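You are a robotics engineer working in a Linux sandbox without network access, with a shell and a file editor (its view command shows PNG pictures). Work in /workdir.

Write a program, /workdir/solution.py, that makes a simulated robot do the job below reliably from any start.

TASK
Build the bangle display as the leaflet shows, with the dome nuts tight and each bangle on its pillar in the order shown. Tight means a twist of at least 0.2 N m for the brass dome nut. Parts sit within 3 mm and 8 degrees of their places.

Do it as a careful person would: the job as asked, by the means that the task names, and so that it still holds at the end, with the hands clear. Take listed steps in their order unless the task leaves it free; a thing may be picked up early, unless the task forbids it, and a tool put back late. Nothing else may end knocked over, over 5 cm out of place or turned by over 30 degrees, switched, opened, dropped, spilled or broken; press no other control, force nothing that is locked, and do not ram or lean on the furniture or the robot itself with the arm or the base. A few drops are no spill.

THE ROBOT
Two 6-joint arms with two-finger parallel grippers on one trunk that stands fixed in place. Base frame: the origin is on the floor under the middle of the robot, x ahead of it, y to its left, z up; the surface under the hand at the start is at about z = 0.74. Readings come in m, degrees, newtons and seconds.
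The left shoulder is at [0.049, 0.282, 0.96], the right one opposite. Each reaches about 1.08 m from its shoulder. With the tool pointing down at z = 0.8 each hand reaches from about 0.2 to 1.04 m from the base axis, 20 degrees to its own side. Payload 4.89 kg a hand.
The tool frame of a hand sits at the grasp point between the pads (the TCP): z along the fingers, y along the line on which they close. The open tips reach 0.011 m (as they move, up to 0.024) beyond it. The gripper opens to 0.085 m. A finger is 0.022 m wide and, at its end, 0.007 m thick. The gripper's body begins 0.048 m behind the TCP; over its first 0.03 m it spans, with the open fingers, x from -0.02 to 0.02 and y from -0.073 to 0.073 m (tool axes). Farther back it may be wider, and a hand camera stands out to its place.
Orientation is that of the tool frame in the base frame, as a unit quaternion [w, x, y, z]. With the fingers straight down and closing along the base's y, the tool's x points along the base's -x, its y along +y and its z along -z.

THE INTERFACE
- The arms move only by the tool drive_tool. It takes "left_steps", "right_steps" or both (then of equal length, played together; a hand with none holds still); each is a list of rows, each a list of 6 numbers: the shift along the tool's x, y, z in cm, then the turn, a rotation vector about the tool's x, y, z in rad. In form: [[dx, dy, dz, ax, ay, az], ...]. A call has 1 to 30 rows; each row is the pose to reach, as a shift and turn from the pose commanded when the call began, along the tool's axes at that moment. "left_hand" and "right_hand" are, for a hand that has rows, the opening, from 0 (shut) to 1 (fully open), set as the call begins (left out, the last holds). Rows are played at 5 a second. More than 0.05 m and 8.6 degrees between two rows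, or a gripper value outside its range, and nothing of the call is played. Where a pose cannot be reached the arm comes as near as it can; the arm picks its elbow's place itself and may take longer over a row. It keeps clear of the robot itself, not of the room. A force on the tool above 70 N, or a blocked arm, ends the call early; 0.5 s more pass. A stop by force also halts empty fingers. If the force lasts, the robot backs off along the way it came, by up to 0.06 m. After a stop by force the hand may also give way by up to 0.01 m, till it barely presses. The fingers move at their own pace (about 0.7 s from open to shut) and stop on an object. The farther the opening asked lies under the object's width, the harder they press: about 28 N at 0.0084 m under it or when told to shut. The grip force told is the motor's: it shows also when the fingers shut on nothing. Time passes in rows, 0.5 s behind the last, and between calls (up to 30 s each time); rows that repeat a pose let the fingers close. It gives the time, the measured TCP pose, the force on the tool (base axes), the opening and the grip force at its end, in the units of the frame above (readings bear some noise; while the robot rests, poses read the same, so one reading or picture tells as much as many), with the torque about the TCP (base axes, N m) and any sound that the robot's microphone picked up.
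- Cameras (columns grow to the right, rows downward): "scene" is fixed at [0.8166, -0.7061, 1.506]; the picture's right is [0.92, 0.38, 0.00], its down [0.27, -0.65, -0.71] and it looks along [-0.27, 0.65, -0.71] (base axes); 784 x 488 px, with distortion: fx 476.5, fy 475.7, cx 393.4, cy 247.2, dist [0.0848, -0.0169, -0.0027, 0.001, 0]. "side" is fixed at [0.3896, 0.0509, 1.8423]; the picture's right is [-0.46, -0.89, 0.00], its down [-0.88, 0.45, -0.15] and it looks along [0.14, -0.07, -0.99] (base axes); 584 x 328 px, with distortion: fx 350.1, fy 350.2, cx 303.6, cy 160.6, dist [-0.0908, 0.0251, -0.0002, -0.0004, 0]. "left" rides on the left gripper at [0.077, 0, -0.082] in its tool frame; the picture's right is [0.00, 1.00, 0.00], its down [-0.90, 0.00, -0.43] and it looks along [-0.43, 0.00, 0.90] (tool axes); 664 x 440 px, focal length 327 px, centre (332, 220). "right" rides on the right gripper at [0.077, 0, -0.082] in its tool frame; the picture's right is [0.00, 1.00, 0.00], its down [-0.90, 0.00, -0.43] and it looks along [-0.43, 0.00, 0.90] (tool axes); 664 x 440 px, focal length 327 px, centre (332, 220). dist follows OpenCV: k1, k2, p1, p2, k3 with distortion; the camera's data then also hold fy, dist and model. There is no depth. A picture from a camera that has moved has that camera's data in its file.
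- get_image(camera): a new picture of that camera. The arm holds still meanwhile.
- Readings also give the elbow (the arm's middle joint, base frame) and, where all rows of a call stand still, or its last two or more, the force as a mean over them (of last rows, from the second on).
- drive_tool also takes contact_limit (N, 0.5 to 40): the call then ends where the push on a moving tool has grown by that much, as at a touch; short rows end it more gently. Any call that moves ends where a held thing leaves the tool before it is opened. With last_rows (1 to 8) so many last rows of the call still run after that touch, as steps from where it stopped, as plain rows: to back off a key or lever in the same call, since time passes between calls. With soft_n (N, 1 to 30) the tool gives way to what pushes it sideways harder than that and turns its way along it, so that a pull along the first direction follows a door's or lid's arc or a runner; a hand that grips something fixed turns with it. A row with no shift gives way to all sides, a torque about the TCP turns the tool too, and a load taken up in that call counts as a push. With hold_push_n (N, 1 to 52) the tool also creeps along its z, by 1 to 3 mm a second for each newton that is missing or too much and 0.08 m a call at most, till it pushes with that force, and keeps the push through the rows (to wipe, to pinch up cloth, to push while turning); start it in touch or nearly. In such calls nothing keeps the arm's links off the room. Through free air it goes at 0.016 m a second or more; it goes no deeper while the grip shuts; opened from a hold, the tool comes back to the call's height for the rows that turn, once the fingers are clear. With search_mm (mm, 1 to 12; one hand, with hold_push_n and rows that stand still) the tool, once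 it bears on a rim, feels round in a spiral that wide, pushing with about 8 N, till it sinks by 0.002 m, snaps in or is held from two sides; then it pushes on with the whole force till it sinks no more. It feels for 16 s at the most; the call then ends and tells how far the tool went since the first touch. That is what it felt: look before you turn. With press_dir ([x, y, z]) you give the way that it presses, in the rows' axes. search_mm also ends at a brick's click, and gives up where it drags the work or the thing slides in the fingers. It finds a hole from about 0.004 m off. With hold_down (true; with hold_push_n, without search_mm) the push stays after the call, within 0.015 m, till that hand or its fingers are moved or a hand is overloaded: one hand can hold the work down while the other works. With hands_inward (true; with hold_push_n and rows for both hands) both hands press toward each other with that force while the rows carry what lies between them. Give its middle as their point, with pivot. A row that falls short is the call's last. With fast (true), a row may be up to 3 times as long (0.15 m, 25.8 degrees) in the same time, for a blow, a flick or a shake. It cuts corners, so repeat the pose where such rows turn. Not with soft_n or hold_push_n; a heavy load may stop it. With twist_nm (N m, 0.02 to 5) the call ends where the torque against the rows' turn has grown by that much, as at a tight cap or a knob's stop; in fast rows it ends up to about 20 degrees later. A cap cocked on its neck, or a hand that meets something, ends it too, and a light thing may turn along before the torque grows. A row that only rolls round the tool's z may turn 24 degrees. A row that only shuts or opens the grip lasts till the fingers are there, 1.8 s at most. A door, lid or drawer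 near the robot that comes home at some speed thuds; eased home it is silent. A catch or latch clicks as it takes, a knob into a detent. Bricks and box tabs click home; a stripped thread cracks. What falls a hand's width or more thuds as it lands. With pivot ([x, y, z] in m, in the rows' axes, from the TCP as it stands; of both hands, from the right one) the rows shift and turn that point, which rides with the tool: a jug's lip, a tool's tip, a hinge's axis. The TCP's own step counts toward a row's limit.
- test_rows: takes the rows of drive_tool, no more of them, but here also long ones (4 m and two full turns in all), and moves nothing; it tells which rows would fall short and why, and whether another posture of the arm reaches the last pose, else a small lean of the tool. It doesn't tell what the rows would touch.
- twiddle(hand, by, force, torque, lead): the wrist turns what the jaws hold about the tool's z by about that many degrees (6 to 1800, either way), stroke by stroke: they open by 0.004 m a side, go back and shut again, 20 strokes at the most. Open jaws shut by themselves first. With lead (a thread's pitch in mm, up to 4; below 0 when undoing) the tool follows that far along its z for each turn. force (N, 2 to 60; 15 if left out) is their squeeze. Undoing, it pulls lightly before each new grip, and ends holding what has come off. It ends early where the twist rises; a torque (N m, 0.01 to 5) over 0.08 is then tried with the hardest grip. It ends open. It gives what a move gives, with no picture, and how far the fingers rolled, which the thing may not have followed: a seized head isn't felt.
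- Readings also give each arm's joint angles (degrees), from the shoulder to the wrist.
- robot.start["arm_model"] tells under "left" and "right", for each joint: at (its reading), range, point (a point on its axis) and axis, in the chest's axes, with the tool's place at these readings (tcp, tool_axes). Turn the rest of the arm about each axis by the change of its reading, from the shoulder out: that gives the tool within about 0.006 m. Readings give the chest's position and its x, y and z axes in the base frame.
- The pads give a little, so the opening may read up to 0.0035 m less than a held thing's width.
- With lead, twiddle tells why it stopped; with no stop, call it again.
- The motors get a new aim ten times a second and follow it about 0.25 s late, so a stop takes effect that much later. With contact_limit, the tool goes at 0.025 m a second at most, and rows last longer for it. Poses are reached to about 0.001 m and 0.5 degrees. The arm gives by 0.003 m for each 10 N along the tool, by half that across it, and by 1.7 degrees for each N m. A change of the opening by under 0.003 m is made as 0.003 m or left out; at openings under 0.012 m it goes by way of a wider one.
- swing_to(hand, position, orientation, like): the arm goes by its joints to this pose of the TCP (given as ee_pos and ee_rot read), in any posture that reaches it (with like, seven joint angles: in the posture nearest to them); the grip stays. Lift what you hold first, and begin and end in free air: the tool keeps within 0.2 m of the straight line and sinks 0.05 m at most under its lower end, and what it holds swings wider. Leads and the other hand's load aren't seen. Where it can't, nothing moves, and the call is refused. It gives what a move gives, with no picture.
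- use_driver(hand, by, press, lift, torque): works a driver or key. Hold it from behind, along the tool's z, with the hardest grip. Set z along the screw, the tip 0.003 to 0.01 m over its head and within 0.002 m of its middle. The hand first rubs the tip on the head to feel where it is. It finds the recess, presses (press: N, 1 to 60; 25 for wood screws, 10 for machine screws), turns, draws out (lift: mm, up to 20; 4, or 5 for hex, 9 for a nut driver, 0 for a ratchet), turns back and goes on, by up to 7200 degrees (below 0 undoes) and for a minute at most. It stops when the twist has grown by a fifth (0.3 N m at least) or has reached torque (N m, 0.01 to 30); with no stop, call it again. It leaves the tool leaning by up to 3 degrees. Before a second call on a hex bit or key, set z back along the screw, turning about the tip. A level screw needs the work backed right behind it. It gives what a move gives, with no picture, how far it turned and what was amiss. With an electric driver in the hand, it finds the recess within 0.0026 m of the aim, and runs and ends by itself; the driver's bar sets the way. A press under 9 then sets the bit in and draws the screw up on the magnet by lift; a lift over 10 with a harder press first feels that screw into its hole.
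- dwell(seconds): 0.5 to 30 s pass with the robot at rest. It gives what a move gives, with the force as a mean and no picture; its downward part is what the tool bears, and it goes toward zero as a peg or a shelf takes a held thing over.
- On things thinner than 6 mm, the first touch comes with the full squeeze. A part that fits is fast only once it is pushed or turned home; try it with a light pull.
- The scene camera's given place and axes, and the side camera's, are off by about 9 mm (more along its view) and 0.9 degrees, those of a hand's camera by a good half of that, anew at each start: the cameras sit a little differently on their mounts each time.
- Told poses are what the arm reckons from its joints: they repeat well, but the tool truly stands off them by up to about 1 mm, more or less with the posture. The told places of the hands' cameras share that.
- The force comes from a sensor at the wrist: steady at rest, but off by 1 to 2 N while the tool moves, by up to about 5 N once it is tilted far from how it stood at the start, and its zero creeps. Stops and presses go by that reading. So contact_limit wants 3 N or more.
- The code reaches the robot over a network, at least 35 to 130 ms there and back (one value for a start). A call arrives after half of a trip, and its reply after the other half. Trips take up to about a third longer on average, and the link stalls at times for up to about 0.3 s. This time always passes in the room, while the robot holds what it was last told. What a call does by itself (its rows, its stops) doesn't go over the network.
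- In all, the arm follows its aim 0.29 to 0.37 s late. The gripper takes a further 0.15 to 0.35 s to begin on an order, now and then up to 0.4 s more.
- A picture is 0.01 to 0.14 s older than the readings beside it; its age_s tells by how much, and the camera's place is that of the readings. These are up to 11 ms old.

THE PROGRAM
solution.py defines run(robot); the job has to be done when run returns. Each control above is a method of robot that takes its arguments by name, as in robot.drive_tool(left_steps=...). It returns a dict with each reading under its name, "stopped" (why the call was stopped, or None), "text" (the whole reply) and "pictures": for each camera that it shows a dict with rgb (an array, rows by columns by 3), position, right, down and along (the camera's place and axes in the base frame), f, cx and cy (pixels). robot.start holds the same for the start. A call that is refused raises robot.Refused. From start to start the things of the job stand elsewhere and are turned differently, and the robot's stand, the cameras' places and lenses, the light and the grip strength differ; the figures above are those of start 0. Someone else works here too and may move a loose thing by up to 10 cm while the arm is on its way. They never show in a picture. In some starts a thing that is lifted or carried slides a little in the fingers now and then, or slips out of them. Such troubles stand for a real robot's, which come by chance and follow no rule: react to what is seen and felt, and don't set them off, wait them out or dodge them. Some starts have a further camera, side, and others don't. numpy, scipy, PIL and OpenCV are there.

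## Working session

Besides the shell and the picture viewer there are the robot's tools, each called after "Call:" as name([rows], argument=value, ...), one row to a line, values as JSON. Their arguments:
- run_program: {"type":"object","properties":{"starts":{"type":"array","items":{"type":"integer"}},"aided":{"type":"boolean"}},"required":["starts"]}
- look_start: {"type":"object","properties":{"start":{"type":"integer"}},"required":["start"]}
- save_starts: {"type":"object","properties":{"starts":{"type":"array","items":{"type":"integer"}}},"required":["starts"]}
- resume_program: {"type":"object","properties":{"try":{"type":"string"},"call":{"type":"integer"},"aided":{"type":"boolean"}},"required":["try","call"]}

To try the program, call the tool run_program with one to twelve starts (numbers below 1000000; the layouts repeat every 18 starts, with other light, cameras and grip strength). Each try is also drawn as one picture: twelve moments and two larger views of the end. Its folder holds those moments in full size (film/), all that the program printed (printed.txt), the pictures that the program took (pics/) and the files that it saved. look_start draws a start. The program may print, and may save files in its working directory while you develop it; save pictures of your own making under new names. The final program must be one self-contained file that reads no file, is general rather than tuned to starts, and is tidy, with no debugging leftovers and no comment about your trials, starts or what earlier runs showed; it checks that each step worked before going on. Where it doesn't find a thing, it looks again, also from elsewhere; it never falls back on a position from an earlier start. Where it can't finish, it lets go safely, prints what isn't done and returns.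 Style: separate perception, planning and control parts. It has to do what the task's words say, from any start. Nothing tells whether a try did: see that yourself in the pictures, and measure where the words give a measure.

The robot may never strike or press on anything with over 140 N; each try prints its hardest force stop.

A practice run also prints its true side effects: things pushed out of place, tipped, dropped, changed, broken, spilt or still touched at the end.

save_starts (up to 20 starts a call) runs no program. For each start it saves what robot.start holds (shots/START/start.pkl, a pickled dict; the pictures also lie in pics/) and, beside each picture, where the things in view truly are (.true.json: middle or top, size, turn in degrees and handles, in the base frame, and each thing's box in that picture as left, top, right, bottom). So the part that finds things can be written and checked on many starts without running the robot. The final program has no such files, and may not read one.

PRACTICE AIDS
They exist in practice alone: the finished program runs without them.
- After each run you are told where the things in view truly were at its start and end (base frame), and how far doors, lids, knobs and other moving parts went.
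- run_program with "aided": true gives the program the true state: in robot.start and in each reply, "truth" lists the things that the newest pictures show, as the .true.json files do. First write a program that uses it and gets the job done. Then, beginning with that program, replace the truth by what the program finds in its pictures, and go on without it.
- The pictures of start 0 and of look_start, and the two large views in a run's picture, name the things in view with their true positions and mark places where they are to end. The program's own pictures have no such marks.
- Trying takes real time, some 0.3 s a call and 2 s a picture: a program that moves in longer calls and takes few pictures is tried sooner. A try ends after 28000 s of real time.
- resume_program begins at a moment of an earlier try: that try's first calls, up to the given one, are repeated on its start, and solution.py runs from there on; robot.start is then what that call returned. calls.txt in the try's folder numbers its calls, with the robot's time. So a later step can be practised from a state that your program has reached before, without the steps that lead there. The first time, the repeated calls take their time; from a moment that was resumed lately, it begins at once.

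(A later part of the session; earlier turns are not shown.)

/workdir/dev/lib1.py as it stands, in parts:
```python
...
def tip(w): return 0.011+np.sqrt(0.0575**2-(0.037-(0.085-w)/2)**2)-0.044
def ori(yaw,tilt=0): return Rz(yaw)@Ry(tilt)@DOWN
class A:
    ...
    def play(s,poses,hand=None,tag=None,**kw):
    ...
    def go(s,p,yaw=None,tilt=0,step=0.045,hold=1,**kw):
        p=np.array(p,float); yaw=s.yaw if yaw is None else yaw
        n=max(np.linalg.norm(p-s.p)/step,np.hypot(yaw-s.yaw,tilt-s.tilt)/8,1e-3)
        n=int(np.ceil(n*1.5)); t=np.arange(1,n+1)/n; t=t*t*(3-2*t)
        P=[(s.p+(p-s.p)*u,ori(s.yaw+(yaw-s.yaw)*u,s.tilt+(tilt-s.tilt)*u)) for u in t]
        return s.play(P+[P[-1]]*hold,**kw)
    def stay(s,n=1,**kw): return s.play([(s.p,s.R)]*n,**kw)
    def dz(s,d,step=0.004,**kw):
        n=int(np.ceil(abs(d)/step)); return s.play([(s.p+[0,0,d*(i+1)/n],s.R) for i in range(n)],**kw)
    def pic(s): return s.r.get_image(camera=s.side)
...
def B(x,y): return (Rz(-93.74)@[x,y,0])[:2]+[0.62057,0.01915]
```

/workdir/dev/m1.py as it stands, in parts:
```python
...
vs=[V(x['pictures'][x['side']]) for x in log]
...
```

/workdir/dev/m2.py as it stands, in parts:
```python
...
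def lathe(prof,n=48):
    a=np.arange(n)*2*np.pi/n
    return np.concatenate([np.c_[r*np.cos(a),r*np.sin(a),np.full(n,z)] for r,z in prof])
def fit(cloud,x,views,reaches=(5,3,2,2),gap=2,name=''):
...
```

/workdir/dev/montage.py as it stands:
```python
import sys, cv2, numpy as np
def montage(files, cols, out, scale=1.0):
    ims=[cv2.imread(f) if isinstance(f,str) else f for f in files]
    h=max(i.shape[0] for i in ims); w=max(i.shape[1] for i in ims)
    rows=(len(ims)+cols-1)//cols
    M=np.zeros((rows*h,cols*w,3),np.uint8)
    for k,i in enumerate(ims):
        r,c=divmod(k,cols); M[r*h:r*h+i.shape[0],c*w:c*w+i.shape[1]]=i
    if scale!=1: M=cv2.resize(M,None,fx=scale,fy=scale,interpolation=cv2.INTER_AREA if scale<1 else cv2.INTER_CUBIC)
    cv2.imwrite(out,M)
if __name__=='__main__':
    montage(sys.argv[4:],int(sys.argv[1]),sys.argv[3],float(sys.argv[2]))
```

Call:
resume_program(try="runs/006_start0", call=39)

```text
start 0: the program ran to its end; ended at 146 s after 46 calls; force stops 0; side effects: none; picture: runs/008_start0/film.png
truly, at the start (base frame, m): oak display base middle [0.62, 0.019, 0.789], turned -93.0 degrees; cream velvet pillar middle [0.485, -0.192, 0.771], turned -142.0 degrees; cream velvet pillar middle [0.592, -0.232, 0.771], turned -173.0 degrees; cream velvet pillar middle [0.826, -0.171, 0.771], turned -76.0 degrees; black display bangle middle [0.718, 0.373, 0.745], turned -136.0 degrees; tan display bangle middle [0.71, -0.265, 0.745], turned -170.0 degrees; red display bangle middle [0.426, 0.157, 0.745], turned -115.0 degrees; brown studded display bangle middle [0.529, -0.335, 0.745], turned -123.0 degrees; pink glitter display bangle middle [0.755, 0.26, 0.745], turned -108.0 degrees; silver glitter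 display bangle middle [0.578, 0.382, 0.745], turned 6.0 degrees; blue display bangle middle [0.576, 0.261, 0.745], turned -149.0 degrees; green display bangle middle [0.444, 0.397, 0.745], turned 158.0 degrees; purple display bangle middle [0.636, -0.37, 0.745], turned -75.0 degrees; black sign post middle [0.752, -0.109, 0.827], turned -108.0 degrees; black sign post middle [0.735, -0.16, 0.827], turned -108.0 degrees; header sign middle [0.777, 0.073, 0.765], turned 131.0 degrees
truly, at the end (base frame, m): oak display base middle [0.621, 0.02, 0.789], turned -94.0 degrees; cream velvet pillar middle [0.606, 0.021, 0.793], turned -143.0 degrees; cream velvet pillar middle [0.592, -0.232, 0.771], turned -173.0 degrees; cream velvet pillar middle [0.826, -0.171, 0.771], turned -76.0 degrees; black display bangle middle [0.718, 0.373, 0.745], turned -136.0 degrees; tan display bangle middle [0.71, -0.265, 0.745], turned -170.0 degrees; red display bangle middle [0.426, 0.157, 0.745], turned -115.0 degrees; brown studded display bangle middle [0.529, -0.335, 0.745], turned -123.0 degrees; pink glitter display bangle middle [0.755, 0.26, 0.745], turned -108.0 degrees; silver glitter display bangle middle [0.578, 0.382, 0.745], turned 6.0 degrees; blue display bangle middle [0.576, 0.261, 0.745], turned -149.0 degrees; green display bangle middle [0.444, 0.397, 0.745], turned 158.0 degrees; purple display bangle middle [0.636, -0.37, 0.745], turned -75.0 degrees; black sign post middle [0.752, -0.109, 0.827], turned -108.0 degrees; black sign post middle [0.735, -0.16, 0.827], turned -108.0 degrees; header sign middle [0.777, 0.073, 0.765], turned 131.0 degrees
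[0.03, -0.03, 0.0] w 0.0367 0.0 None {}
back t 107.7 p [604.5  19.9 855.1] yaw 135.1 tilt -0.0 F [-0.4, -0.1, -0.4] T [0.02, -0.06, 0.0] w 0.0367 0.1 None {}
grip t 109.0 p [604.5  19.9 855.3] yaw 135.1 tilt -0.1 F [-0.1, -0.1, -0.3] T [0.04, -0.02, 0.01] w 0.0276 22.0 None {}
turn t 112.5 p [604.7  20.7 854.1] yaw -185.0 tilt 0.2 F [-0.7, 0.4, 2.7] T [-0.02, 0.0, 0.03] w 0.0276 22.3 None {}
open t 114.2 p [604.6  20.6 853. ] yaw -185.2 tilt 0.2 F [-0.1, 0.1, -0.2] T [-0.02, -0.01, 0.0] w 0.036 0.0 None {}
back t 117.7 p [604.9  19.9 854.4] yaw 135.1 tilt 0.0 F [0.1, 0.5, 0.0] T [-0.04, 0.01, 0.02] w 0.036 0.0 None {}
grip t 119.0 p [604.7  19.8 853.9] yaw 135.1 tilt -0.2 F [-0.2, -0.2, 0.0] T [0.03, -0.05, -0.02] w 0.0281 21.7 None {}
turn t 122.3 p [604.4  20.4 853.1] yaw -129.1 tilt 0.3 F [-0.2, 0.9, -0.2] T [-0.02, -0.04, -0.05] w 0.0271 20.1 stopped in row 13 (left hand): the torque grew by the amount asked; the commanded pose is now the measured one {}
d t 123.4 p [604.4  20.4 853.1] yaw -129.0 tilt 0.3 F [0.0, 0.5, -0.2] T [-0.16, -0.24, 0.01] w 0.0271 20.0 None {}
open t 124.8 p [604.4  20.4 853.1] yaw -129.0 tilt 0.3 F [-0.3, 0.0, -0.2] T [0.0, -0.05, 0.0] w 0.0367 0.0 None {}
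back t 127.3 p [604.5  20.4 853.1] yaw 60.4 tilt 0.1 F [-0.2, -0.2, -0.4] T [0.02, -0.04, -0.02] w 0.0367 0.0 None {}
grip t 128.8 p [604.3  20.5 853.1] yaw 60.3 tilt 0.1 F [-1.2, 0.6, 0.7] T [0.09, 0.17, -0.03] w 0.0276 27.5 None {}
tight t 130.3 p [604.   19.9 853.1] yaw 55.3 tilt -0.2 F [-3.6, -0.6, 1.5] T [-0.01, -0.03, 0.01] w 0.0271 27.8 None {}
tight t 131.8 p [604.2  20.1 853. ] yaw 50.6 tilt -0.1 F [-5.4, 1.5, 2.3] T [-0.06, -0.08, 0.18] w 0.0271 27.8 None {}
tight t 133.3 p [605.2  20.5 853. ] yaw 45.6 tilt 0.3 F [-2.6, -0.5, 1.4] T [-0.01, -0.01, 0.31] w 0.0276 27.3 None {}
tight t 134.8 p [605.   20.3 852.8] yaw 40.9 tilt -0.3 F [-2.5, 1.8, 2.3] T [0.03, 0.0, 0.26] w 0.0281 27.3 None {}
tight t 136.3 p [605.   20.5 852.7] yaw 35.5 tilt -0.0 F [0.5, -0.7, -0.1] T [0.05, -0.08, 0.15] w 0.0281 27.5 None {}
tight t 137.8 p [604.3  20.  852.6] yaw 30.4 tilt 0.1 F [-1.5, 0.6, 0.8] T [0.02, 0.04, 0.14] w 0.0281 28.1 None {}
tight t 139.3 p [604.5  20.1 852.6] yaw 25.3 tilt -0.1 F [0.3, -0.4, 0.0] T [0.11, 0.06, -0.01] w 0.0276 27.8 None {}
tight t 140.8 p [604.5  20.2 852.7] yaw 20.6 tilt -0.1 F [-0.6, 0.1, 0.6] T [0.14, 0.04, 0.25] w 0.0269 28.0 None {}
open t 142.1 p [604.5  20.2 852.6] yaw 20.0 tilt -0.1 F [-0.1, -0.3, -0.3] T [0.05, -0.02, 0.0] w 0.0365 0.0 None {}
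```

```bash
cd /workdir; grep turn runs/008_start0/printed.txt | cut -c1-170; python3 dev/montage.py 3 0.9 v/a.png $(ls runs/008_start0/pics/*_left.png | tail -n 3); ls -la --time-style=full-iso runs/008_start0 | tail -3
```

```text
turn t 60.0 p [603.9  20.  859.8] yaw -184.9 tilt -0.2 F [-3.1, -1.7, -0.1] T [0.02, -0.05, 0.02] w 0.0281 21.9 None {}
turn t 71.8 p [603.5  20.5 857.9] yaw -185.0 tilt -0.1 F [-2.8, -2.2, -0.1] T [0.04, -0.06, 0.03] w 0.0271 20.4 None {}
turn t 82.0 p [604.7  20.4 857.5] yaw -185.3 tilt -0.0 F [-2.3, 2.6, 2.4] T [-0.01, -0.03, 0.03] w 0.0276 22.4 None {}
turn t 93.0 p [604.8  20.  855.7] yaw -185.2 tilt 0.2 F [1.9, -2.0, -0.1] T [0.05, 0.04, 0.01] w 0.0281 24.5 None {}
turn t 103.0 p [604.3  20.8 854.5] yaw -185.2 tilt -0.0 F [-3.9, -1.0, 0.3] T [-0.04, 0.02, 0.03] w 0.0271 21.4 None {}
turn t 112.5 p [604.7  20.7 854.1] yaw -185.0 tilt 0.2 F [-0.7, 0.4, 2.7] T [-0.02, 0.0, 0.03] w 0.0276 22.3 None {}
turn t 122.3 p [604.4  20.4 853.1] yaw -129.1 tilt 0.3 F [-0.2, 0.9, -0.2] T [-0.02, -0.04, -0.05] w 0.0271 20.1 stopped in row 13 (left hand): the torque grew by the amo
drwxr-xr-x 2 agent agent    4096 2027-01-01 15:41:41.527781558 +0000 pics
-rw-r--r-- 1 agent agent    4927 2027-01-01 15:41:37.828339962 +0000 printed.txt
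-rw-r--r-- 1 agent agent    1071 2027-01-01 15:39:39.914274393 +0000 solution.py
```

View /workdir/v/a.png

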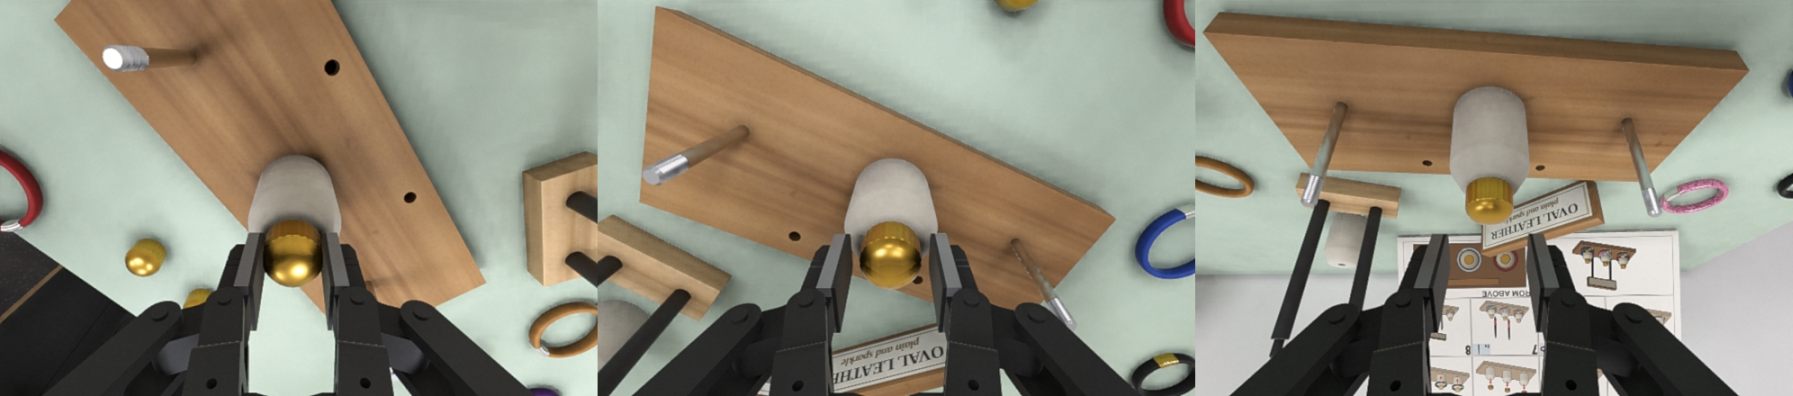

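```bash
cd /workdir; grep -n -E " (119.0|122.3) s" runs/008_start0/calls.txt; cat > solution.py <<'E'
import sys; sys.path.insert(0,'/workdir/dev')
from lib1 import *
def run(robot):
    L=A(robot,'left'); R=A(robot,'right')
    c=L.p.copy(); c[:2]=B(0,-0.016)
    def roll(y1,dz,step,**kw):
        n=int(np.ceil(abs(y1-L.yaw)/step)); y0=L.yaw; z0=c[2]
        r=L.play([(np.r_[c[:2],z0+dz*(i+1)/n],ori(y0+(y1-y0)*(i+1)/n)) for i in range(n)],**kw)
        c[2]=z0+dz*(L.yaw-y0)/(y1-y0); return r
    L.stay(hand=0.0)
    roll(-40,-0.0006,23,tag='turn')
    def st(d):
        y=L.yaw; r=L.play([(c,ori(y+d))]); print('%.1f Tz %.2f w %.4f F %s'%(L.yaw,r['left_ft_torque'][2],r['left_opening'],r['left_ft_force'])); return r['left_ft_torque'][2]
    for k in range(40):
        if st(-4)>0.3: break
    for k in range(20): st(3)
E
```

```text
66:66 119.0 s drive_tool
67:67 122.3 s drive_tool
```

Call:
resume_program(try="runs/008_start0", call=66)

```text
start 0: the program ran to its end; ended at 177 s after 58 calls; force stops 0; side effects: stand nut2 is still touched; picture: runs/009_start0/film.png
truly, at the start (base frame, m): oak display base middle [0.62, 0.019, 0.789], turned -93.0 degrees; cream velvet pillar middle [0.485, -0.192, 0.771], turned -142.0 degrees; cream velvet pillar middle [0.592, -0.232, 0.771], turned -173.0 degrees; cream velvet pillar middle [0.826, -0.171, 0.771], turned -76.0 degrees; black display bangle middle [0.718, 0.373, 0.745], turned -136.0 degrees; tan display bangle middle [0.71, -0.265, 0.745], turned -170.0 degrees; red display bangle middle [0.426, 0.157, 0.745], turned -115.0 degrees; brown studded display bangle middle [0.529, -0.335, 0.745], turned -123.0 degrees; pink glitter display bangle middle [0.755, 0.26, 0.745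], turned -108.0 degrees; silver glitter display bangle middle [0.578, 0.382, 0.745], turned 6.0 degrees; blue display bangle middle [0.576, 0.261, 0.745], turned -149.0 degrees; green display bangle middle [0.444, 0.397, 0.745], turned 158.0 degrees; purple display bangle middle [0.636, -0.37, 0.745], turned -75.0 degrees; black sign post middle [0.752, -0.109, 0.827], turned -108.0 degrees; black sign post middle [0.735, -0.16, 0.827], turned -108.0 degrees; header sign middle [0.777, 0.073, 0.765], turned 131.0 degrees
truly, at the end (base frame, m): oak display base middle [0.618, 0.013, 0.789], turned -114.0 degrees; cream velvet pillar middle [0.604, 0.02, 0.793], turned -162.0 degrees; cream velvet pillar middle [0.592, -0.232, 0.771], turned -173.0 degrees; cream velvet pillar middle [0.826, -0.171, 0.771], turned -76.0 degrees; black display bangle middle [0.718, 0.373, 0.745], turned -136.0 degrees; tan display bangle middle [0.71, -0.265, 0.745], turned -170.0 degrees; red display bangle middle [0.426, 0.157, 0.745], turned -115.0 degrees; brown studded display bangle middle [0.529, -0.335, 0.745], turned -123.0 degrees; pink glitter display bangle middle [0.755, 0.26, 0.745], turned -108.0 degrees; silver glitter display bangle middle [0.578, 0.382, 0.745], turned 6.0 degrees; blue display bangle middle [0.576, 0.261, 0.745], turned -149.0 degrees; green display bangle middle [0.444, 0.397, 0.745], turned 158.0 degrees; purple display bangle middle [0.636, -0.37, 0.745], turned -75.0 degrees; black sign post middle [0.752, -0.109, 0.827], turned -108.0 degrees; black sign post middle [0.735, -0.16, 0.827], turned -108.0 degrees; header sign middle [0.791, 0.063, 0.765], turned 127.0 degrees
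 yaw -40.2 tilt 0.1 F [-4.4, 1.4, 0.2] T [0.26, 0.05, 0.03] w 0.0281 27.5 None {}
-44.2 Tz 0.01 w 0.0281 F [-6.0, 1.9, 0.9]
-48.4 Tz 0.02 w 0.0281 F [-4.4, 1.8, 0.2]
-52.2 Tz 0.03 w 0.0281 F [-1.9, 2.3, -0.3]
-56.2 Tz 0.02 w 0.0281 F [-1.8, 2.4, 0.2]
-60.3 Tz 0.03 w 0.0281 F [0.5, 3.0, -0.3]
-64.0 Tz 0.04 w 0.0281 F [1.8, 1.2, 1.3]
-68.0 Tz 0.04 w 0.0281 F [4.1, 1.8, 1.1]
-71.8 Tz 0.03 w 0.0281 F [4.8, 1.6, 0.8]
-75.9 Tz 0.03 w 0.0281 F [4.8, 0.3, 0.5]
-80.1 Tz 0.02 w 0.0281 F [1.9, 1.3, 1.1]
-83.8 Tz 0.03 w 0.0281 F [2.0, 1.3, 1.6]
-87.9 Tz 0.02 w 0.0281 F [1.2, -0.2, 0.6]
-91.9 Tz 0.01 w 0.0281 F [0.3, -0.4, -0.6]
-95.8 Tz 0.03 w 0.0281 F [-1.7, 3.0, 0.1]
-99.7 Tz 0.01 w 0.0281 F [-1.3, 2.8, 0.4]
-103.6 Tz 0.04 w 0.0281 F [-3.8, 2.2, 0.4]
-108.0 Tz 0.09 w 0.0281 F [-3.4, 1.4, 0.0]
-111.9 Tz 0.00 w 0.0276 F [-2.5, -0.7, -0.1]
-116.1 Tz 0.03 w 0.0276 F [-2.9, 0.1, -0.1]
-119.6 Tz 0.12 w 0.0271 F [-2.4, 2.3, -0.6]
-123.3 Tz 0.21 w 0.0271 F [-0.1, 2.7, 0.0]
-127.5 Tz 0.24 w 0.0271 F [1.2, 0.7, -0.1]
-131.7 Tz 0.08 w 0.0271 F [0.4, 0.5, -0.4]
-136.1 Tz 0.01 w 0.0271 F [0.2, -0.2, -1.9]
-139.9 Tz 0.00 w 0.0271 F [-0.5, 0.0, -1.0]
-143.7 Tz 0.01 w 0.0271 F [-0.3, -0.4, -1.2]
-147.7 Tz 0.15 w 0.0271 F [-0.3, 0.8, -0.1]
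-151.8 Tz 0.15 w 0.0271 F [0.0, 0.2, -0.3]
-155.5 Tz 0.28 w 0.0276 F [0.5, 0.0, -0.2]
-159.4 Tz 0.29 w 0.0281 F [1.0, -2.5, 0.0]
-163.4 Tz 0.19 w 0.0281 F [-0.6, -0.1, -0.2]
-167.5 Tz 0.17 w 0.0281 F [0.1, -0.3, 2.4]
-171.6 Tz 0.12 w 0.0276 F [1.6, -3.2, 1.7]
-175.8 Tz 0.03 w 0.0271 F [0.1, -3.1, 4.4]
-179.4 Tz 0.18 w 0.0269 F [1.1, -2.8, 4.2]
-183.2 Tz 0.35 w 0.0271 F [-1.0, -3.7, 2.4]
-181.3 Tz -0.18 w 0.0271 F [-1.4, -3.1, 2.3]
-178.7 Tz -0.36 w 0.0271 F [-1.5, -3.3, 2.5]
-175.8 Tz -0.29 w 0.0271 F [-5.0, -1.3, 3.3]
-172.5 Tz -0.18 w 0.0271 F [-7.2, -2.1, 3.1]
-169.4 Tz -0.14 w 0.0271 F [-4.9, -0.7, 1.9]
-166.0 Tz -0.05 w 0.0271 F [-0.4, 0.1, 3.1]
-163.2 Tz -0.06 w 0.0271 F [1.7, 0.7, 3.5]
-160.1 Tz -0.03 w 0.0271 F [4.7, -0.7, 3.0]
-156.9 Tz -0.01 w 0.0271 F [6.3, 3.2, 2.1]
-154.1 Tz -0.02 w 0.0271 F [5.4, -0.7, 2.6]
-151.3 Tz -0.03 w 0.0271 F [5.3, -0.7, 3.1]
-148.1 Tz -0.03 w 0.0271 F [4.5, -0.1, 2.9]
-144.8 Tz -0.03 w 0.0271 F [4.9, 0.0, 2.3]
-141.9 Tz -0.03 w 0.0271 F [2.8, 2.8, 3.0]
-138.9 Tz -0.03 w 0.0271 F [3.3, 2.4, 3.4]
-136.0 Tz -0.02 w 0.0271 F [1.1, 1.2, 3.7]
-133.0 Tz -0.02 w 0.0271 F [1.0, 1.5, 3.8]
-130.0 Tz -0.04 w 0.0271 F [-0.6, 4.5, 4.0]
-127.0 Tz -0.03 w 0.0271 F [0.3, 3.9, 4.4]
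-124.1 Tz -0.04 w 0.0271 F [-4.0, 6.2, 5.2]
```

```bash
cd /workdir; cat > dev/m4.py <<'E'
from m2 import *
for c in ((752,-109),(735,-160)):
    fit(lambda x:(lathe([(x[2],x[3]),(x[2],x[4])])+[x[0],x[1],740])/1000,[*c,7,20,156],vs[:11],name='post')
E
python3 dev/m4.py; cat > solution.py <<'E'
import sys; sys.path.insert(0,'/workdir/dev')
from lib1 import *
def run(robot):
    L=A(robot,'left'); R=A(robot,'right'); T=0.742
    L.dz(0.1,step=0.03)
    g=[0.5772,0.2612]; s=B(0,-0.016)
    y=-149+180; 
    L.go([*g,0.95],y,hand=0.085); L.go([*g,0.80],y); L.go([*g,T+0.0015+tip(.068)],y,step=0.02,tag='down'); L.pic()
    L.stay(hand=0.06,tag='grip'); L.pic(); L.dz(0.15,step=0.03,tag='lift')
    L.go([*s,0.91],-28); L.go([*s,0.875],-28,tag='over'); L.pic()
    L.dz(-0.072,contact_limit=5,tag='down'); L.pic(); L.stay(hand=0.078,tag='open'); L.pic(); L.dz(0.16,step=0.03); L.pic()
    for p,hx in (([0.7524,-0.1092],-0.05),([0.7357,-0.1605],0.05)):
        L.go([*p,0.98],72,hand=0.04); L.go([*p,0.93],72); L.pic(); L.go([*p,0.88],72,step=0.02,tag='down')
        L.stay(hand=0.0,tag='grip'); L.dz(0.004,step=0.002,tag='pull'); L.dz(0.02,step=0.004,tag='pull'); L.dz(0.09,step=0.03,tag='lift'); L.pic()
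        h=B(hx,0.046)
        L.go([*h,0.99],180 if 0 else 86); L.go([*h,0.905],86,tag='over'); L.pic()
        L.dz(-0.03,step=0.002,contact_limit=5,tag='ins'); L.pic()
        L.stay(10,hold_push_n=20,search_mm=3,tag='push'); L.pic()
        L.stay(hand=0.04,tag='open'); L.dz(0.1,step=0.03)
    L.pic()
E
```

```text
post [ 751.51 -109.32    6.63   23.24  156.94] 0.15 7
post [ 734.47 -160.45    6.57   23.25  156.97] 0.12 7
```

```bash
cd /workdir; sed -i 's/\[0.7524,-0.1092\]/[0.7515,-0.1093]/; s/\[0.7357,-0.1605\]/[0.7345,-0.1605]/' solution.py
```

```text
(no output)
```

Call:
resume_program(try="runs/007_start0", call=44)

```text
start 0: the program ran to its end; ended at 364 s after 54 calls; force stops 0; side effects: none; picture: runs/010_start0/film.png
truly, at the start (base frame, m): oak display base middle [0.62, 0.019, 0.789], turned -93.0 degrees; cream velvet pillar middle [0.485, -0.192, 0.771], turned -142.0 degrees; cream velvet pillar middle [0.592, -0.232, 0.771], turned -173.0 degrees; cream velvet pillar middle [0.826, -0.171, 0.771], turned -76.0 degrees; black display bangle middle [0.718, 0.373, 0.745], turned -136.0 degrees; tan display bangle middle [0.71, -0.265, 0.745], turned -170.0 degrees; red display bangle middle [0.426, 0.157, 0.745], turned -115.0 degrees; brown studded display bangle middle [0.529, -0.335, 0.745], turned -123.0 degrees; pink glitter display bangle middle [0.755, 0.26, 0.745], turned -108.0 degrees; silver glitter display bangle middle [0.578, 0.382, 0.745], turned 6.0 degrees; blue display bangle middle [0.576, 0.261, 0.745], turned -149.0 degrees; green display bangle middle [0.444, 0.397, 0.745], turned 158.0 degrees; purple display bangle middle [0.636, -0.37, 0.745], turned -75.0 degrees; black sign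 post middle [0.752, -0.109, 0.827], turned -108.0 degrees; black sign post middle [0.735, -0.16, 0.827], turned -108.0 degrees; header sign middle [0.777, 0.073, 0.765], turned 131.0 degrees
truly, at the end (base frame, m): oak display base middle [0.62, 0.019, 0.789], turned -93.0 degrees; cream velvet pillar middle [0.605, 0.021, 0.793], turned -142.0 degrees; cream velvet pillar middle [0.592, -0.232, 0.771], turned -173.0 degrees; cream velvet pillar middle [0.826, -0.171, 0.771], turned -76.0 degrees; black display bangle middle [0.718, 0.373, 0.745], turned -136.0 degrees; tan display bangle middle [0.71, -0.265, 0.745], turned -170.0 degrees; red display bangle middle [0.426, 0.157, 0.745], turned -115.0 degrees; brown studded display bangle middle [0.529, -0.335, 0.745], turned -123.0 degrees; pink glitter display bangle middle [0.755, 0.26, 0.745], turned -108.0 degrees; silver glitter display bangle middle [0.578, 0.382, 0.745], turned 6.0 degrees; blue display bangle middle [0.602, 0.021, 0.767], turned 151.0 degrees; green display bangle middle [0.444, 0.397, 0.745], turned 158.0 degrees; purple display bangle middle [0.636, -0.37, 0.745], turned -75.0 degrees; black sign post middle [0.669, 0.066, 0.829], turned -88.0 degrees; black sign post middle [0.664, -0.033, 0.83], turned -108.0 degrees; header sign middle [0.777, 0.073, 0.765], turned 131.0 degrees
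28.0 None {}
pull t 294.5 p [ 751.6 -109.4  884. ] yaw 72.4 tilt -0.1 F [0.0, -0.3, -0.5] T [0.03, 0.0, 0.0] w 0.0139 28.6 None {}
pull t 296.2 p [ 751.6 -109.6  904.1] yaw 72.4 tilt -0.1 F [-0.1, -0.5, -0.9] T [0.05, 0.0, 0.0] w 0.0139 27.6 None {}
lift t 297.5 p [ 752.  -109.8  993.5] yaw 72.4 tilt -0.1 F [-0.1, -0.3, -0.7] T [0.04, -0.01, 0.0] w 0.0139 27.9 None {}
over t 301.4 p [670.   66.1 904.9] yaw 85.9 tilt 0.0 F [0.1, -0.6, -0.2] T [0.06, 0.0, 0.01] w 0.0139 27.9 None {}
ins t 305.0 p [669.4  66.  881.9] yaw 85.9 tilt 0.0 F [0.0, -0.2, 0.0] T [0.02, -0.03, 0.02] w 0.0139 28.1 stopped in row 14 (left hand): the force on the tool changed by as much as was asked; the commanded pose now lies on the row's line, as far along as the tool got {}
push t 322.4 p [668.8  68.2 880.9] yaw 84.7 tilt 0.3 F [-0.8, -1.3, 7.5] T [-0.03, 0.04, 0.01] w 0.0139 27.9 None {'the left tool went since the first touch': [-0.001, 0.0023, -0.0012]}
open t 324.3 p [669.   68.3 880.9] yaw 84.7 tilt 0.3 F [-0.2, -0.2, 0.0] T [0.02, -0.05, 0.0] w 0.0408 0.1 None {}
down t 331.2 p [ 735.  -160.4  880. ] yaw 72.0 tilt 0.2 F [0.1, -0.4, -0.1] T [0.05, 0.01, 0.01] w 0.0403 0.1 None {}
grip t 332.7 p [ 735.  -160.5  879.9] yaw 72.0 tilt 0.2 F [0.1, -0.4, 0.3] T [0.05, 0.0, 0.02] w 0.0139 27.6 None {}
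pull t 333.8 p [ 734.9 -160.5  884. ] yaw 72.0 tilt 0.2 F [0.1, -0.5, -0.6] T [0.07, 0.0, 0.0] w 0.0139 28.2 None {}
pull t 335.5 p [ 734.6 -160.5  904.4] yaw 72.0 tilt 0.2 F [-0.2, -0.1, -0.8] T [0.01, -0.03, 0.0] w 0.0139 27.9 None {}
lift t 336.8 p [ 732.9 -159.3  973.3] yaw 72.0 tilt 0.4 F [-0.1, -0.8, -1.1] T [0.11, -0.04, 0.02] w 0.0139 28.1 None {'left hand out of reach, approached as far as the arm can': 'row 3 (row 3: joint 3 at its end (1 is at the shoulder); short by 0.021 m and 0.0 degrees)'}
over t 340.3 p [664.3 -33.7 904.9] yaw 86.0 tilt -0.1 F [-0.2, -0.1, -0.2] T [0.02, -0.04, 0.02] w 0.0139 27.7 None {}
ins t 342.6 p [664.3 -33.6 895.6] yaw 86.0 tilt -0.2 F [-0.2, -0.4, 0.5] T [0.06, 0.01, 0.01] w 0.0139 27.5 stopped in row 8 (left hand): the force on the tool changed by as much as was asked; the commanded pose now lies on the row's line, as far along as the tool got {}
push t 360.1 p [664.1 -30.7 894.3] yaw 84.8 tilt 0.2 F [-0.5, -1.2, 7.3] T [-0.05, -0.05, 0.01] w 0.0137 28.3 None {'the left tool went since the first touch': [-0.0003, 0.0029, -0.0012]}
open t 362.1 p [664.2 -30.7 894.3] yaw 84.8 tilt 0.1 F [-0.3, -0.3, -0.5] T [0.04, -0.05, 0.01] w 0.0408 0.0 None {}
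```

```bash
cd /workdir; head -8 runs/010_start0/printed.txt | cut -c1-250; python3 dev/montage.py 4 0.7 v/a.png $(ls runs/010_start0/pics/*_left.png | tail -n 17)
```

```text
down t 267.8 p [578.  261.1 760.1] yaw 31.0 tilt -0.2 F [-0.2, -0.1, 0.2] T [0.01, -0.03, 0.01] w 0.0852 0.0 None {}
grip t 269.8 p [578.  261.1 760.4] yaw 31.0 tilt -0.2 F [-0.1, -0.2, 0.3] T [0.03, -0.01, 0.0] w 0.0679 21.9 None {}
lift t 271.6 p [578.  261.4 910.3] yaw 31.1 tilt -0.2 F [0.1, -0.1, -0.9] T [0.01, -0.01, 0.0] w 0.0679 21.7 None {}
over t 276.2 p [604.1  19.7 874.5] yaw -28.2 tilt -0.1 F [-0.3, -0.2, 0.1] T [0.02, -0.05, 0.0] w 0.0679 21.4 None {}
down t 280.7 p [604.1  19.5 803.1] yaw -28.2 tilt -0.1 F [-0.5, -0.3, -0.1] T [0.03, -0.07, 0.01] w 0.0679 21.9 None {}
open t 282.1 p [604.1  19.5 803.2] yaw -28.2 tilt -0.1 F [-0.4, -0.1, 0.1] T [0.0, -0.06, 0.02] w 0.078 0.0 None {}
down t 292.1 p [ 751.7 -109.7  880.3] yaw 71.9 tilt -0.1 F [0.1, -0.4, -0.2] T [0.05, 0.0, 0.02] w 0.0401 0.1 None {}
grip t 293.4 p [ 751.7 -109.7  880.2] yaw 72.4 tilt -0.1 F [-0.1, -0.5, 0.1] T [0.05, -0.02, 0.01] w 0.0139 28.0 None {}
```

View /workdir/v/a.png

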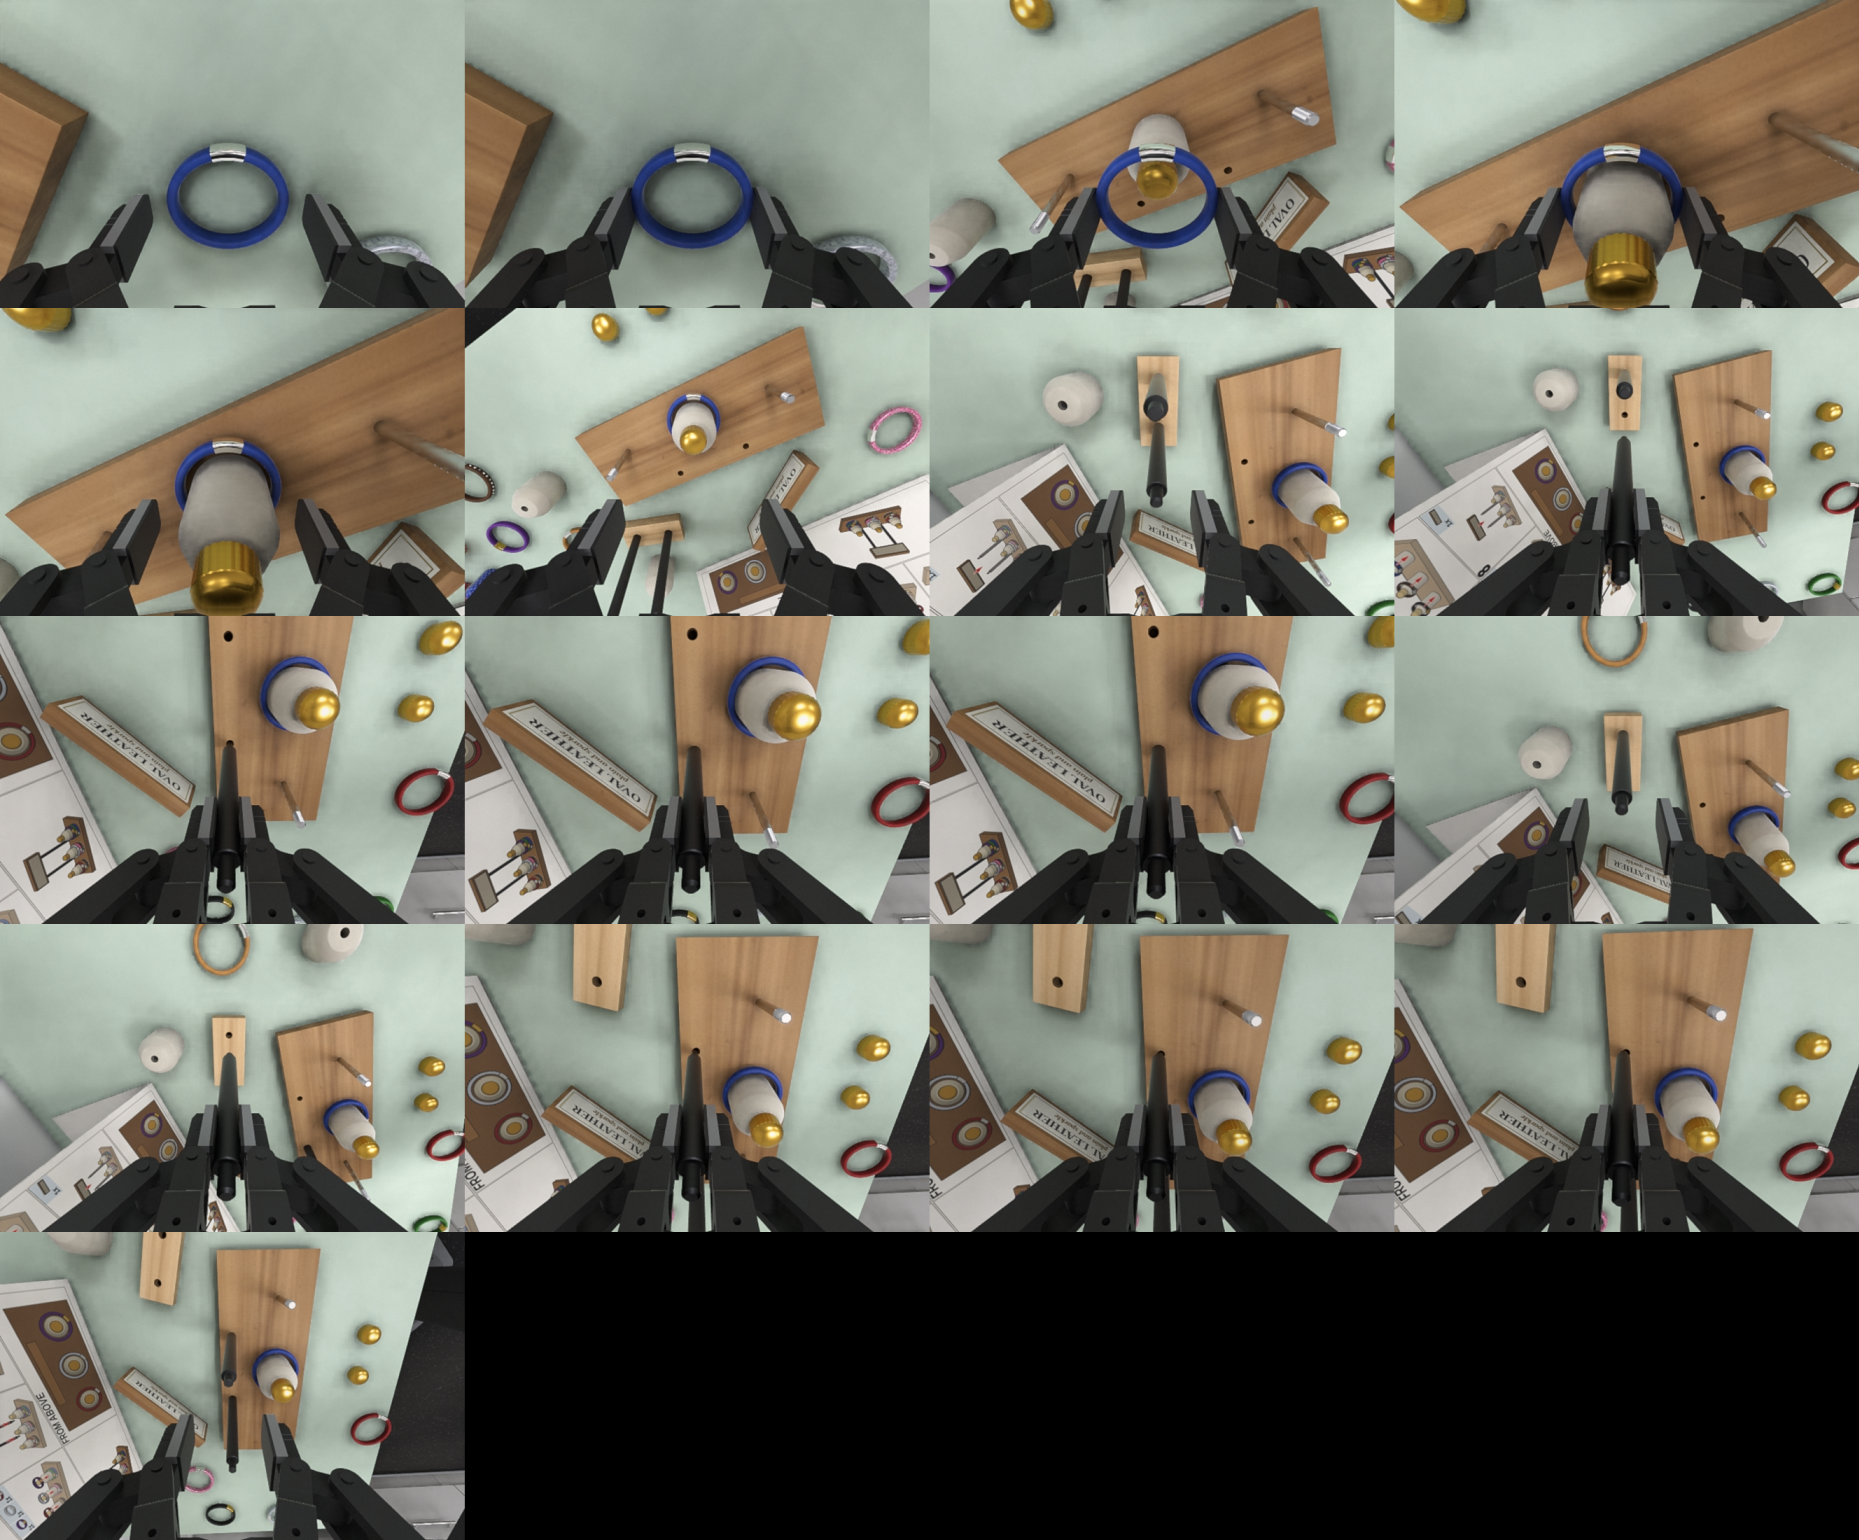

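```bash
cd /workdir; tail -2 runs/010_start0/calls.txt; cat > solution.py <<'E'
import sys; sys.path.insert(0,'/workdir/dev')
from lib1 import *
def run(robot):
    L=A(robot,'left'); R=A(robot,'right'); T=0.742
    g=[0.7775,0.0726]; y=-48.89
    L.go([0.72,0.05,1.0],y,hand=0.04); L.pic(); L.go([*g,0.97],y); L.go([*g,0.85],y,tag='over'); L.pic(); L.go([*g,0.792],y,step=0.02,tag='down')
    L.stay(hand=0.0,tag='grip'); L.pic(); L.dz(0.2,step=0.03,tag='lift'); L.pic()
    h=B(0,0.046); y=-93.74
    L.go([*h,0.99],y); L.go([*h,0.968],y,tag='over'); L.pic()
    L.dz(-0.03,step=0.002,contact_limit=5,tag='ins'); L.pic()
    L.stay(hand=0.04,tag='open'); L.dz(0.08,step=0.03); L.pic()
    for yaw,dx in ((0,-0.28),(170,0.2)):
        Tt=ori(yaw,-30); L.go([0.6,0.02,1.08],yaw,0); L.go(np.array([h[0]+dx,h[1],1.06])-Tt@[0.077,0,-0.082],yaw,-30,tag='view'); L.pic()
        break
E
```

```text
97 363.6 s drive_tool
98 363.7 s get_image
```

Call:
resume_program(try="runs/010_start0", call=98)

```text
start 0: the program ran to its end; ended at 396 s after 21 calls; force stops 0; side effects: none; picture: runs/011_start0/film.png
truly, at the start (base frame, m): oak display base middle [0.62, 0.019, 0.789], turned -93.0 degrees; cream velvet pillar middle [0.485, -0.192, 0.771], turned -142.0 degrees; cream velvet pillar middle [0.592, -0.232, 0.771], turned -173.0 degrees; cream velvet pillar middle [0.826, -0.171, 0.771], turned -76.0 degrees; black display bangle middle [0.718, 0.373, 0.745], turned -136.0 degrees; tan display bangle middle [0.71, -0.265, 0.745], turned -170.0 degrees; red display bangle middle [0.426, 0.157, 0.745], turned -115.0 degrees; brown studded display bangle middle [0.529, -0.335, 0.745], turned -123.0 degrees; pink glitter display bangle middle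 [0.755, 0.26, 0.745], turned -108.0 degrees; silver glitter display bangle middle [0.578, 0.382, 0.745], turned 6.0 degrees; blue display bangle middle [0.576, 0.261, 0.745], turned -149.0 degrees; green display bangle middle [0.444, 0.397, 0.745], turned 158.0 degrees; purple display bangle middle [0.636, -0.37, 0.745], turned -75.0 degrees; black sign post middle [0.752, -0.109, 0.827], turned -108.0 degrees; black sign post middle [0.735, -0.16, 0.827], turned -108.0 degrees; header sign middle [0.777, 0.073, 0.765], turned 131.0 degrees
truly, at the end (base frame, m): oak display base middle [0.62, 0.019, 0.789], turned -93.0 degrees; cream velvet pillar middle [0.605, 0.021, 0.793], turned -142.0 degrees; cream velvet pillar middle [0.592, -0.232, 0.771], turned -173.0 degrees; cream velvet pillar middle [0.826, -0.171, 0.771], turned -76.0 degrees; black display bangle middle [0.718, 0.373, 0.745], turned -136.0 degrees; tan display bangle middle [0.71, -0.265, 0.745], turned -170.0 degrees; red display bangle middle [0.426, 0.157, 0.745], turned -115.0 degrees; brown studded display bangle middle [0.529, -0.335, 0.745], turned -123.0 degrees; pink glitter display bangle middle [0.755, 0.26, 0.745], turned -108.0 degrees; silver glitter display bangle middle [0.578, 0.382, 0.745], turned 6.0 degrees; blue display bangle middle [0.602, 0.021, 0.767], turned 151.0 degrees; green display bangle middle [0.444, 0.397, 0.745], turned 158.0 degrees; purple display bangle middle [0.636, -0.37, 0.745], turned -75.0 degrees; black sign post middle [0.669, 0.066, 0.829], turned -88.0 degrees; black sign post middle [0.663, -0.034, 0.829], turned -80.0 degrees; header sign middle [0.666, 0.017, 0.922], turned 86.0 degrees
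over t 373.4 p [778.1  71.9 849.9] yaw -48.8 tilt 0.2 F [-0.2, -0.3, -0.2] T [0.04, -0.04, 0.01] w 0.0403 0.1 None {}
down t 375.4 p [777.6  73.  792.1] yaw -48.7 tilt -0.0 F [-0.1, 0.1, -0.2] T [-0.01, -0.02, 0.01] w 0.0403 0.0 None {}
grip t 376.9 p [777.5  73.  792.2] yaw -48.7 tilt -0.0 F [-0.4, 0.0, 1.5] T [0.13, 0.15, 0.03] w 0.018 27.4 None {}
lift t 379.1 p [776.9  73.1 992.3] yaw -48.7 tilt -0.0 F [-0.2, -0.4, -1.6] T [0.06, -0.04, 0.01] w 0.018 28.1 None {}
over t 383.0 p [666.1  16.  967.8] yaw -93.9 tilt -0.2 F [0.1, 0.0, -1.2] T [0.01, 0.0, 0.02] w 0.018 27.8 None {}
ins t 386.3 p [666.8  15.9 949.2] yaw -93.9 tilt -0.0 F [-0.3, -0.2, 0.3] T [0.06, -0.02, 0.03] w 0.018 28.0 stopped in row 13 (left hand): the force on the tool changed by as much as was asked; the commanded pose now lies on the row's line, as far along as the tool got {}
open t 387.7 p [666.8  15.9 949.2] yaw -93.9 tilt -0.0 F [-0.5, -0.2, 0.0] T [0.03, -0.07, 0.02] w 0.0403 0.0 None {}
view t 395.7 p [ 493.5   16.5 1028.5] yaw -0.0 tilt -29.7 F [1.0, -0.2, -0.8] T [0.0, 0.14, 0.03] w 0.0403 0.1 None {}
```

```bash
cd /workdir; python3 dev/montage.py 3 0.9 v/a.png $(ls runs/011_start0/pics/*_left.png | tail -n 8)
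```

```text
(no output)
```

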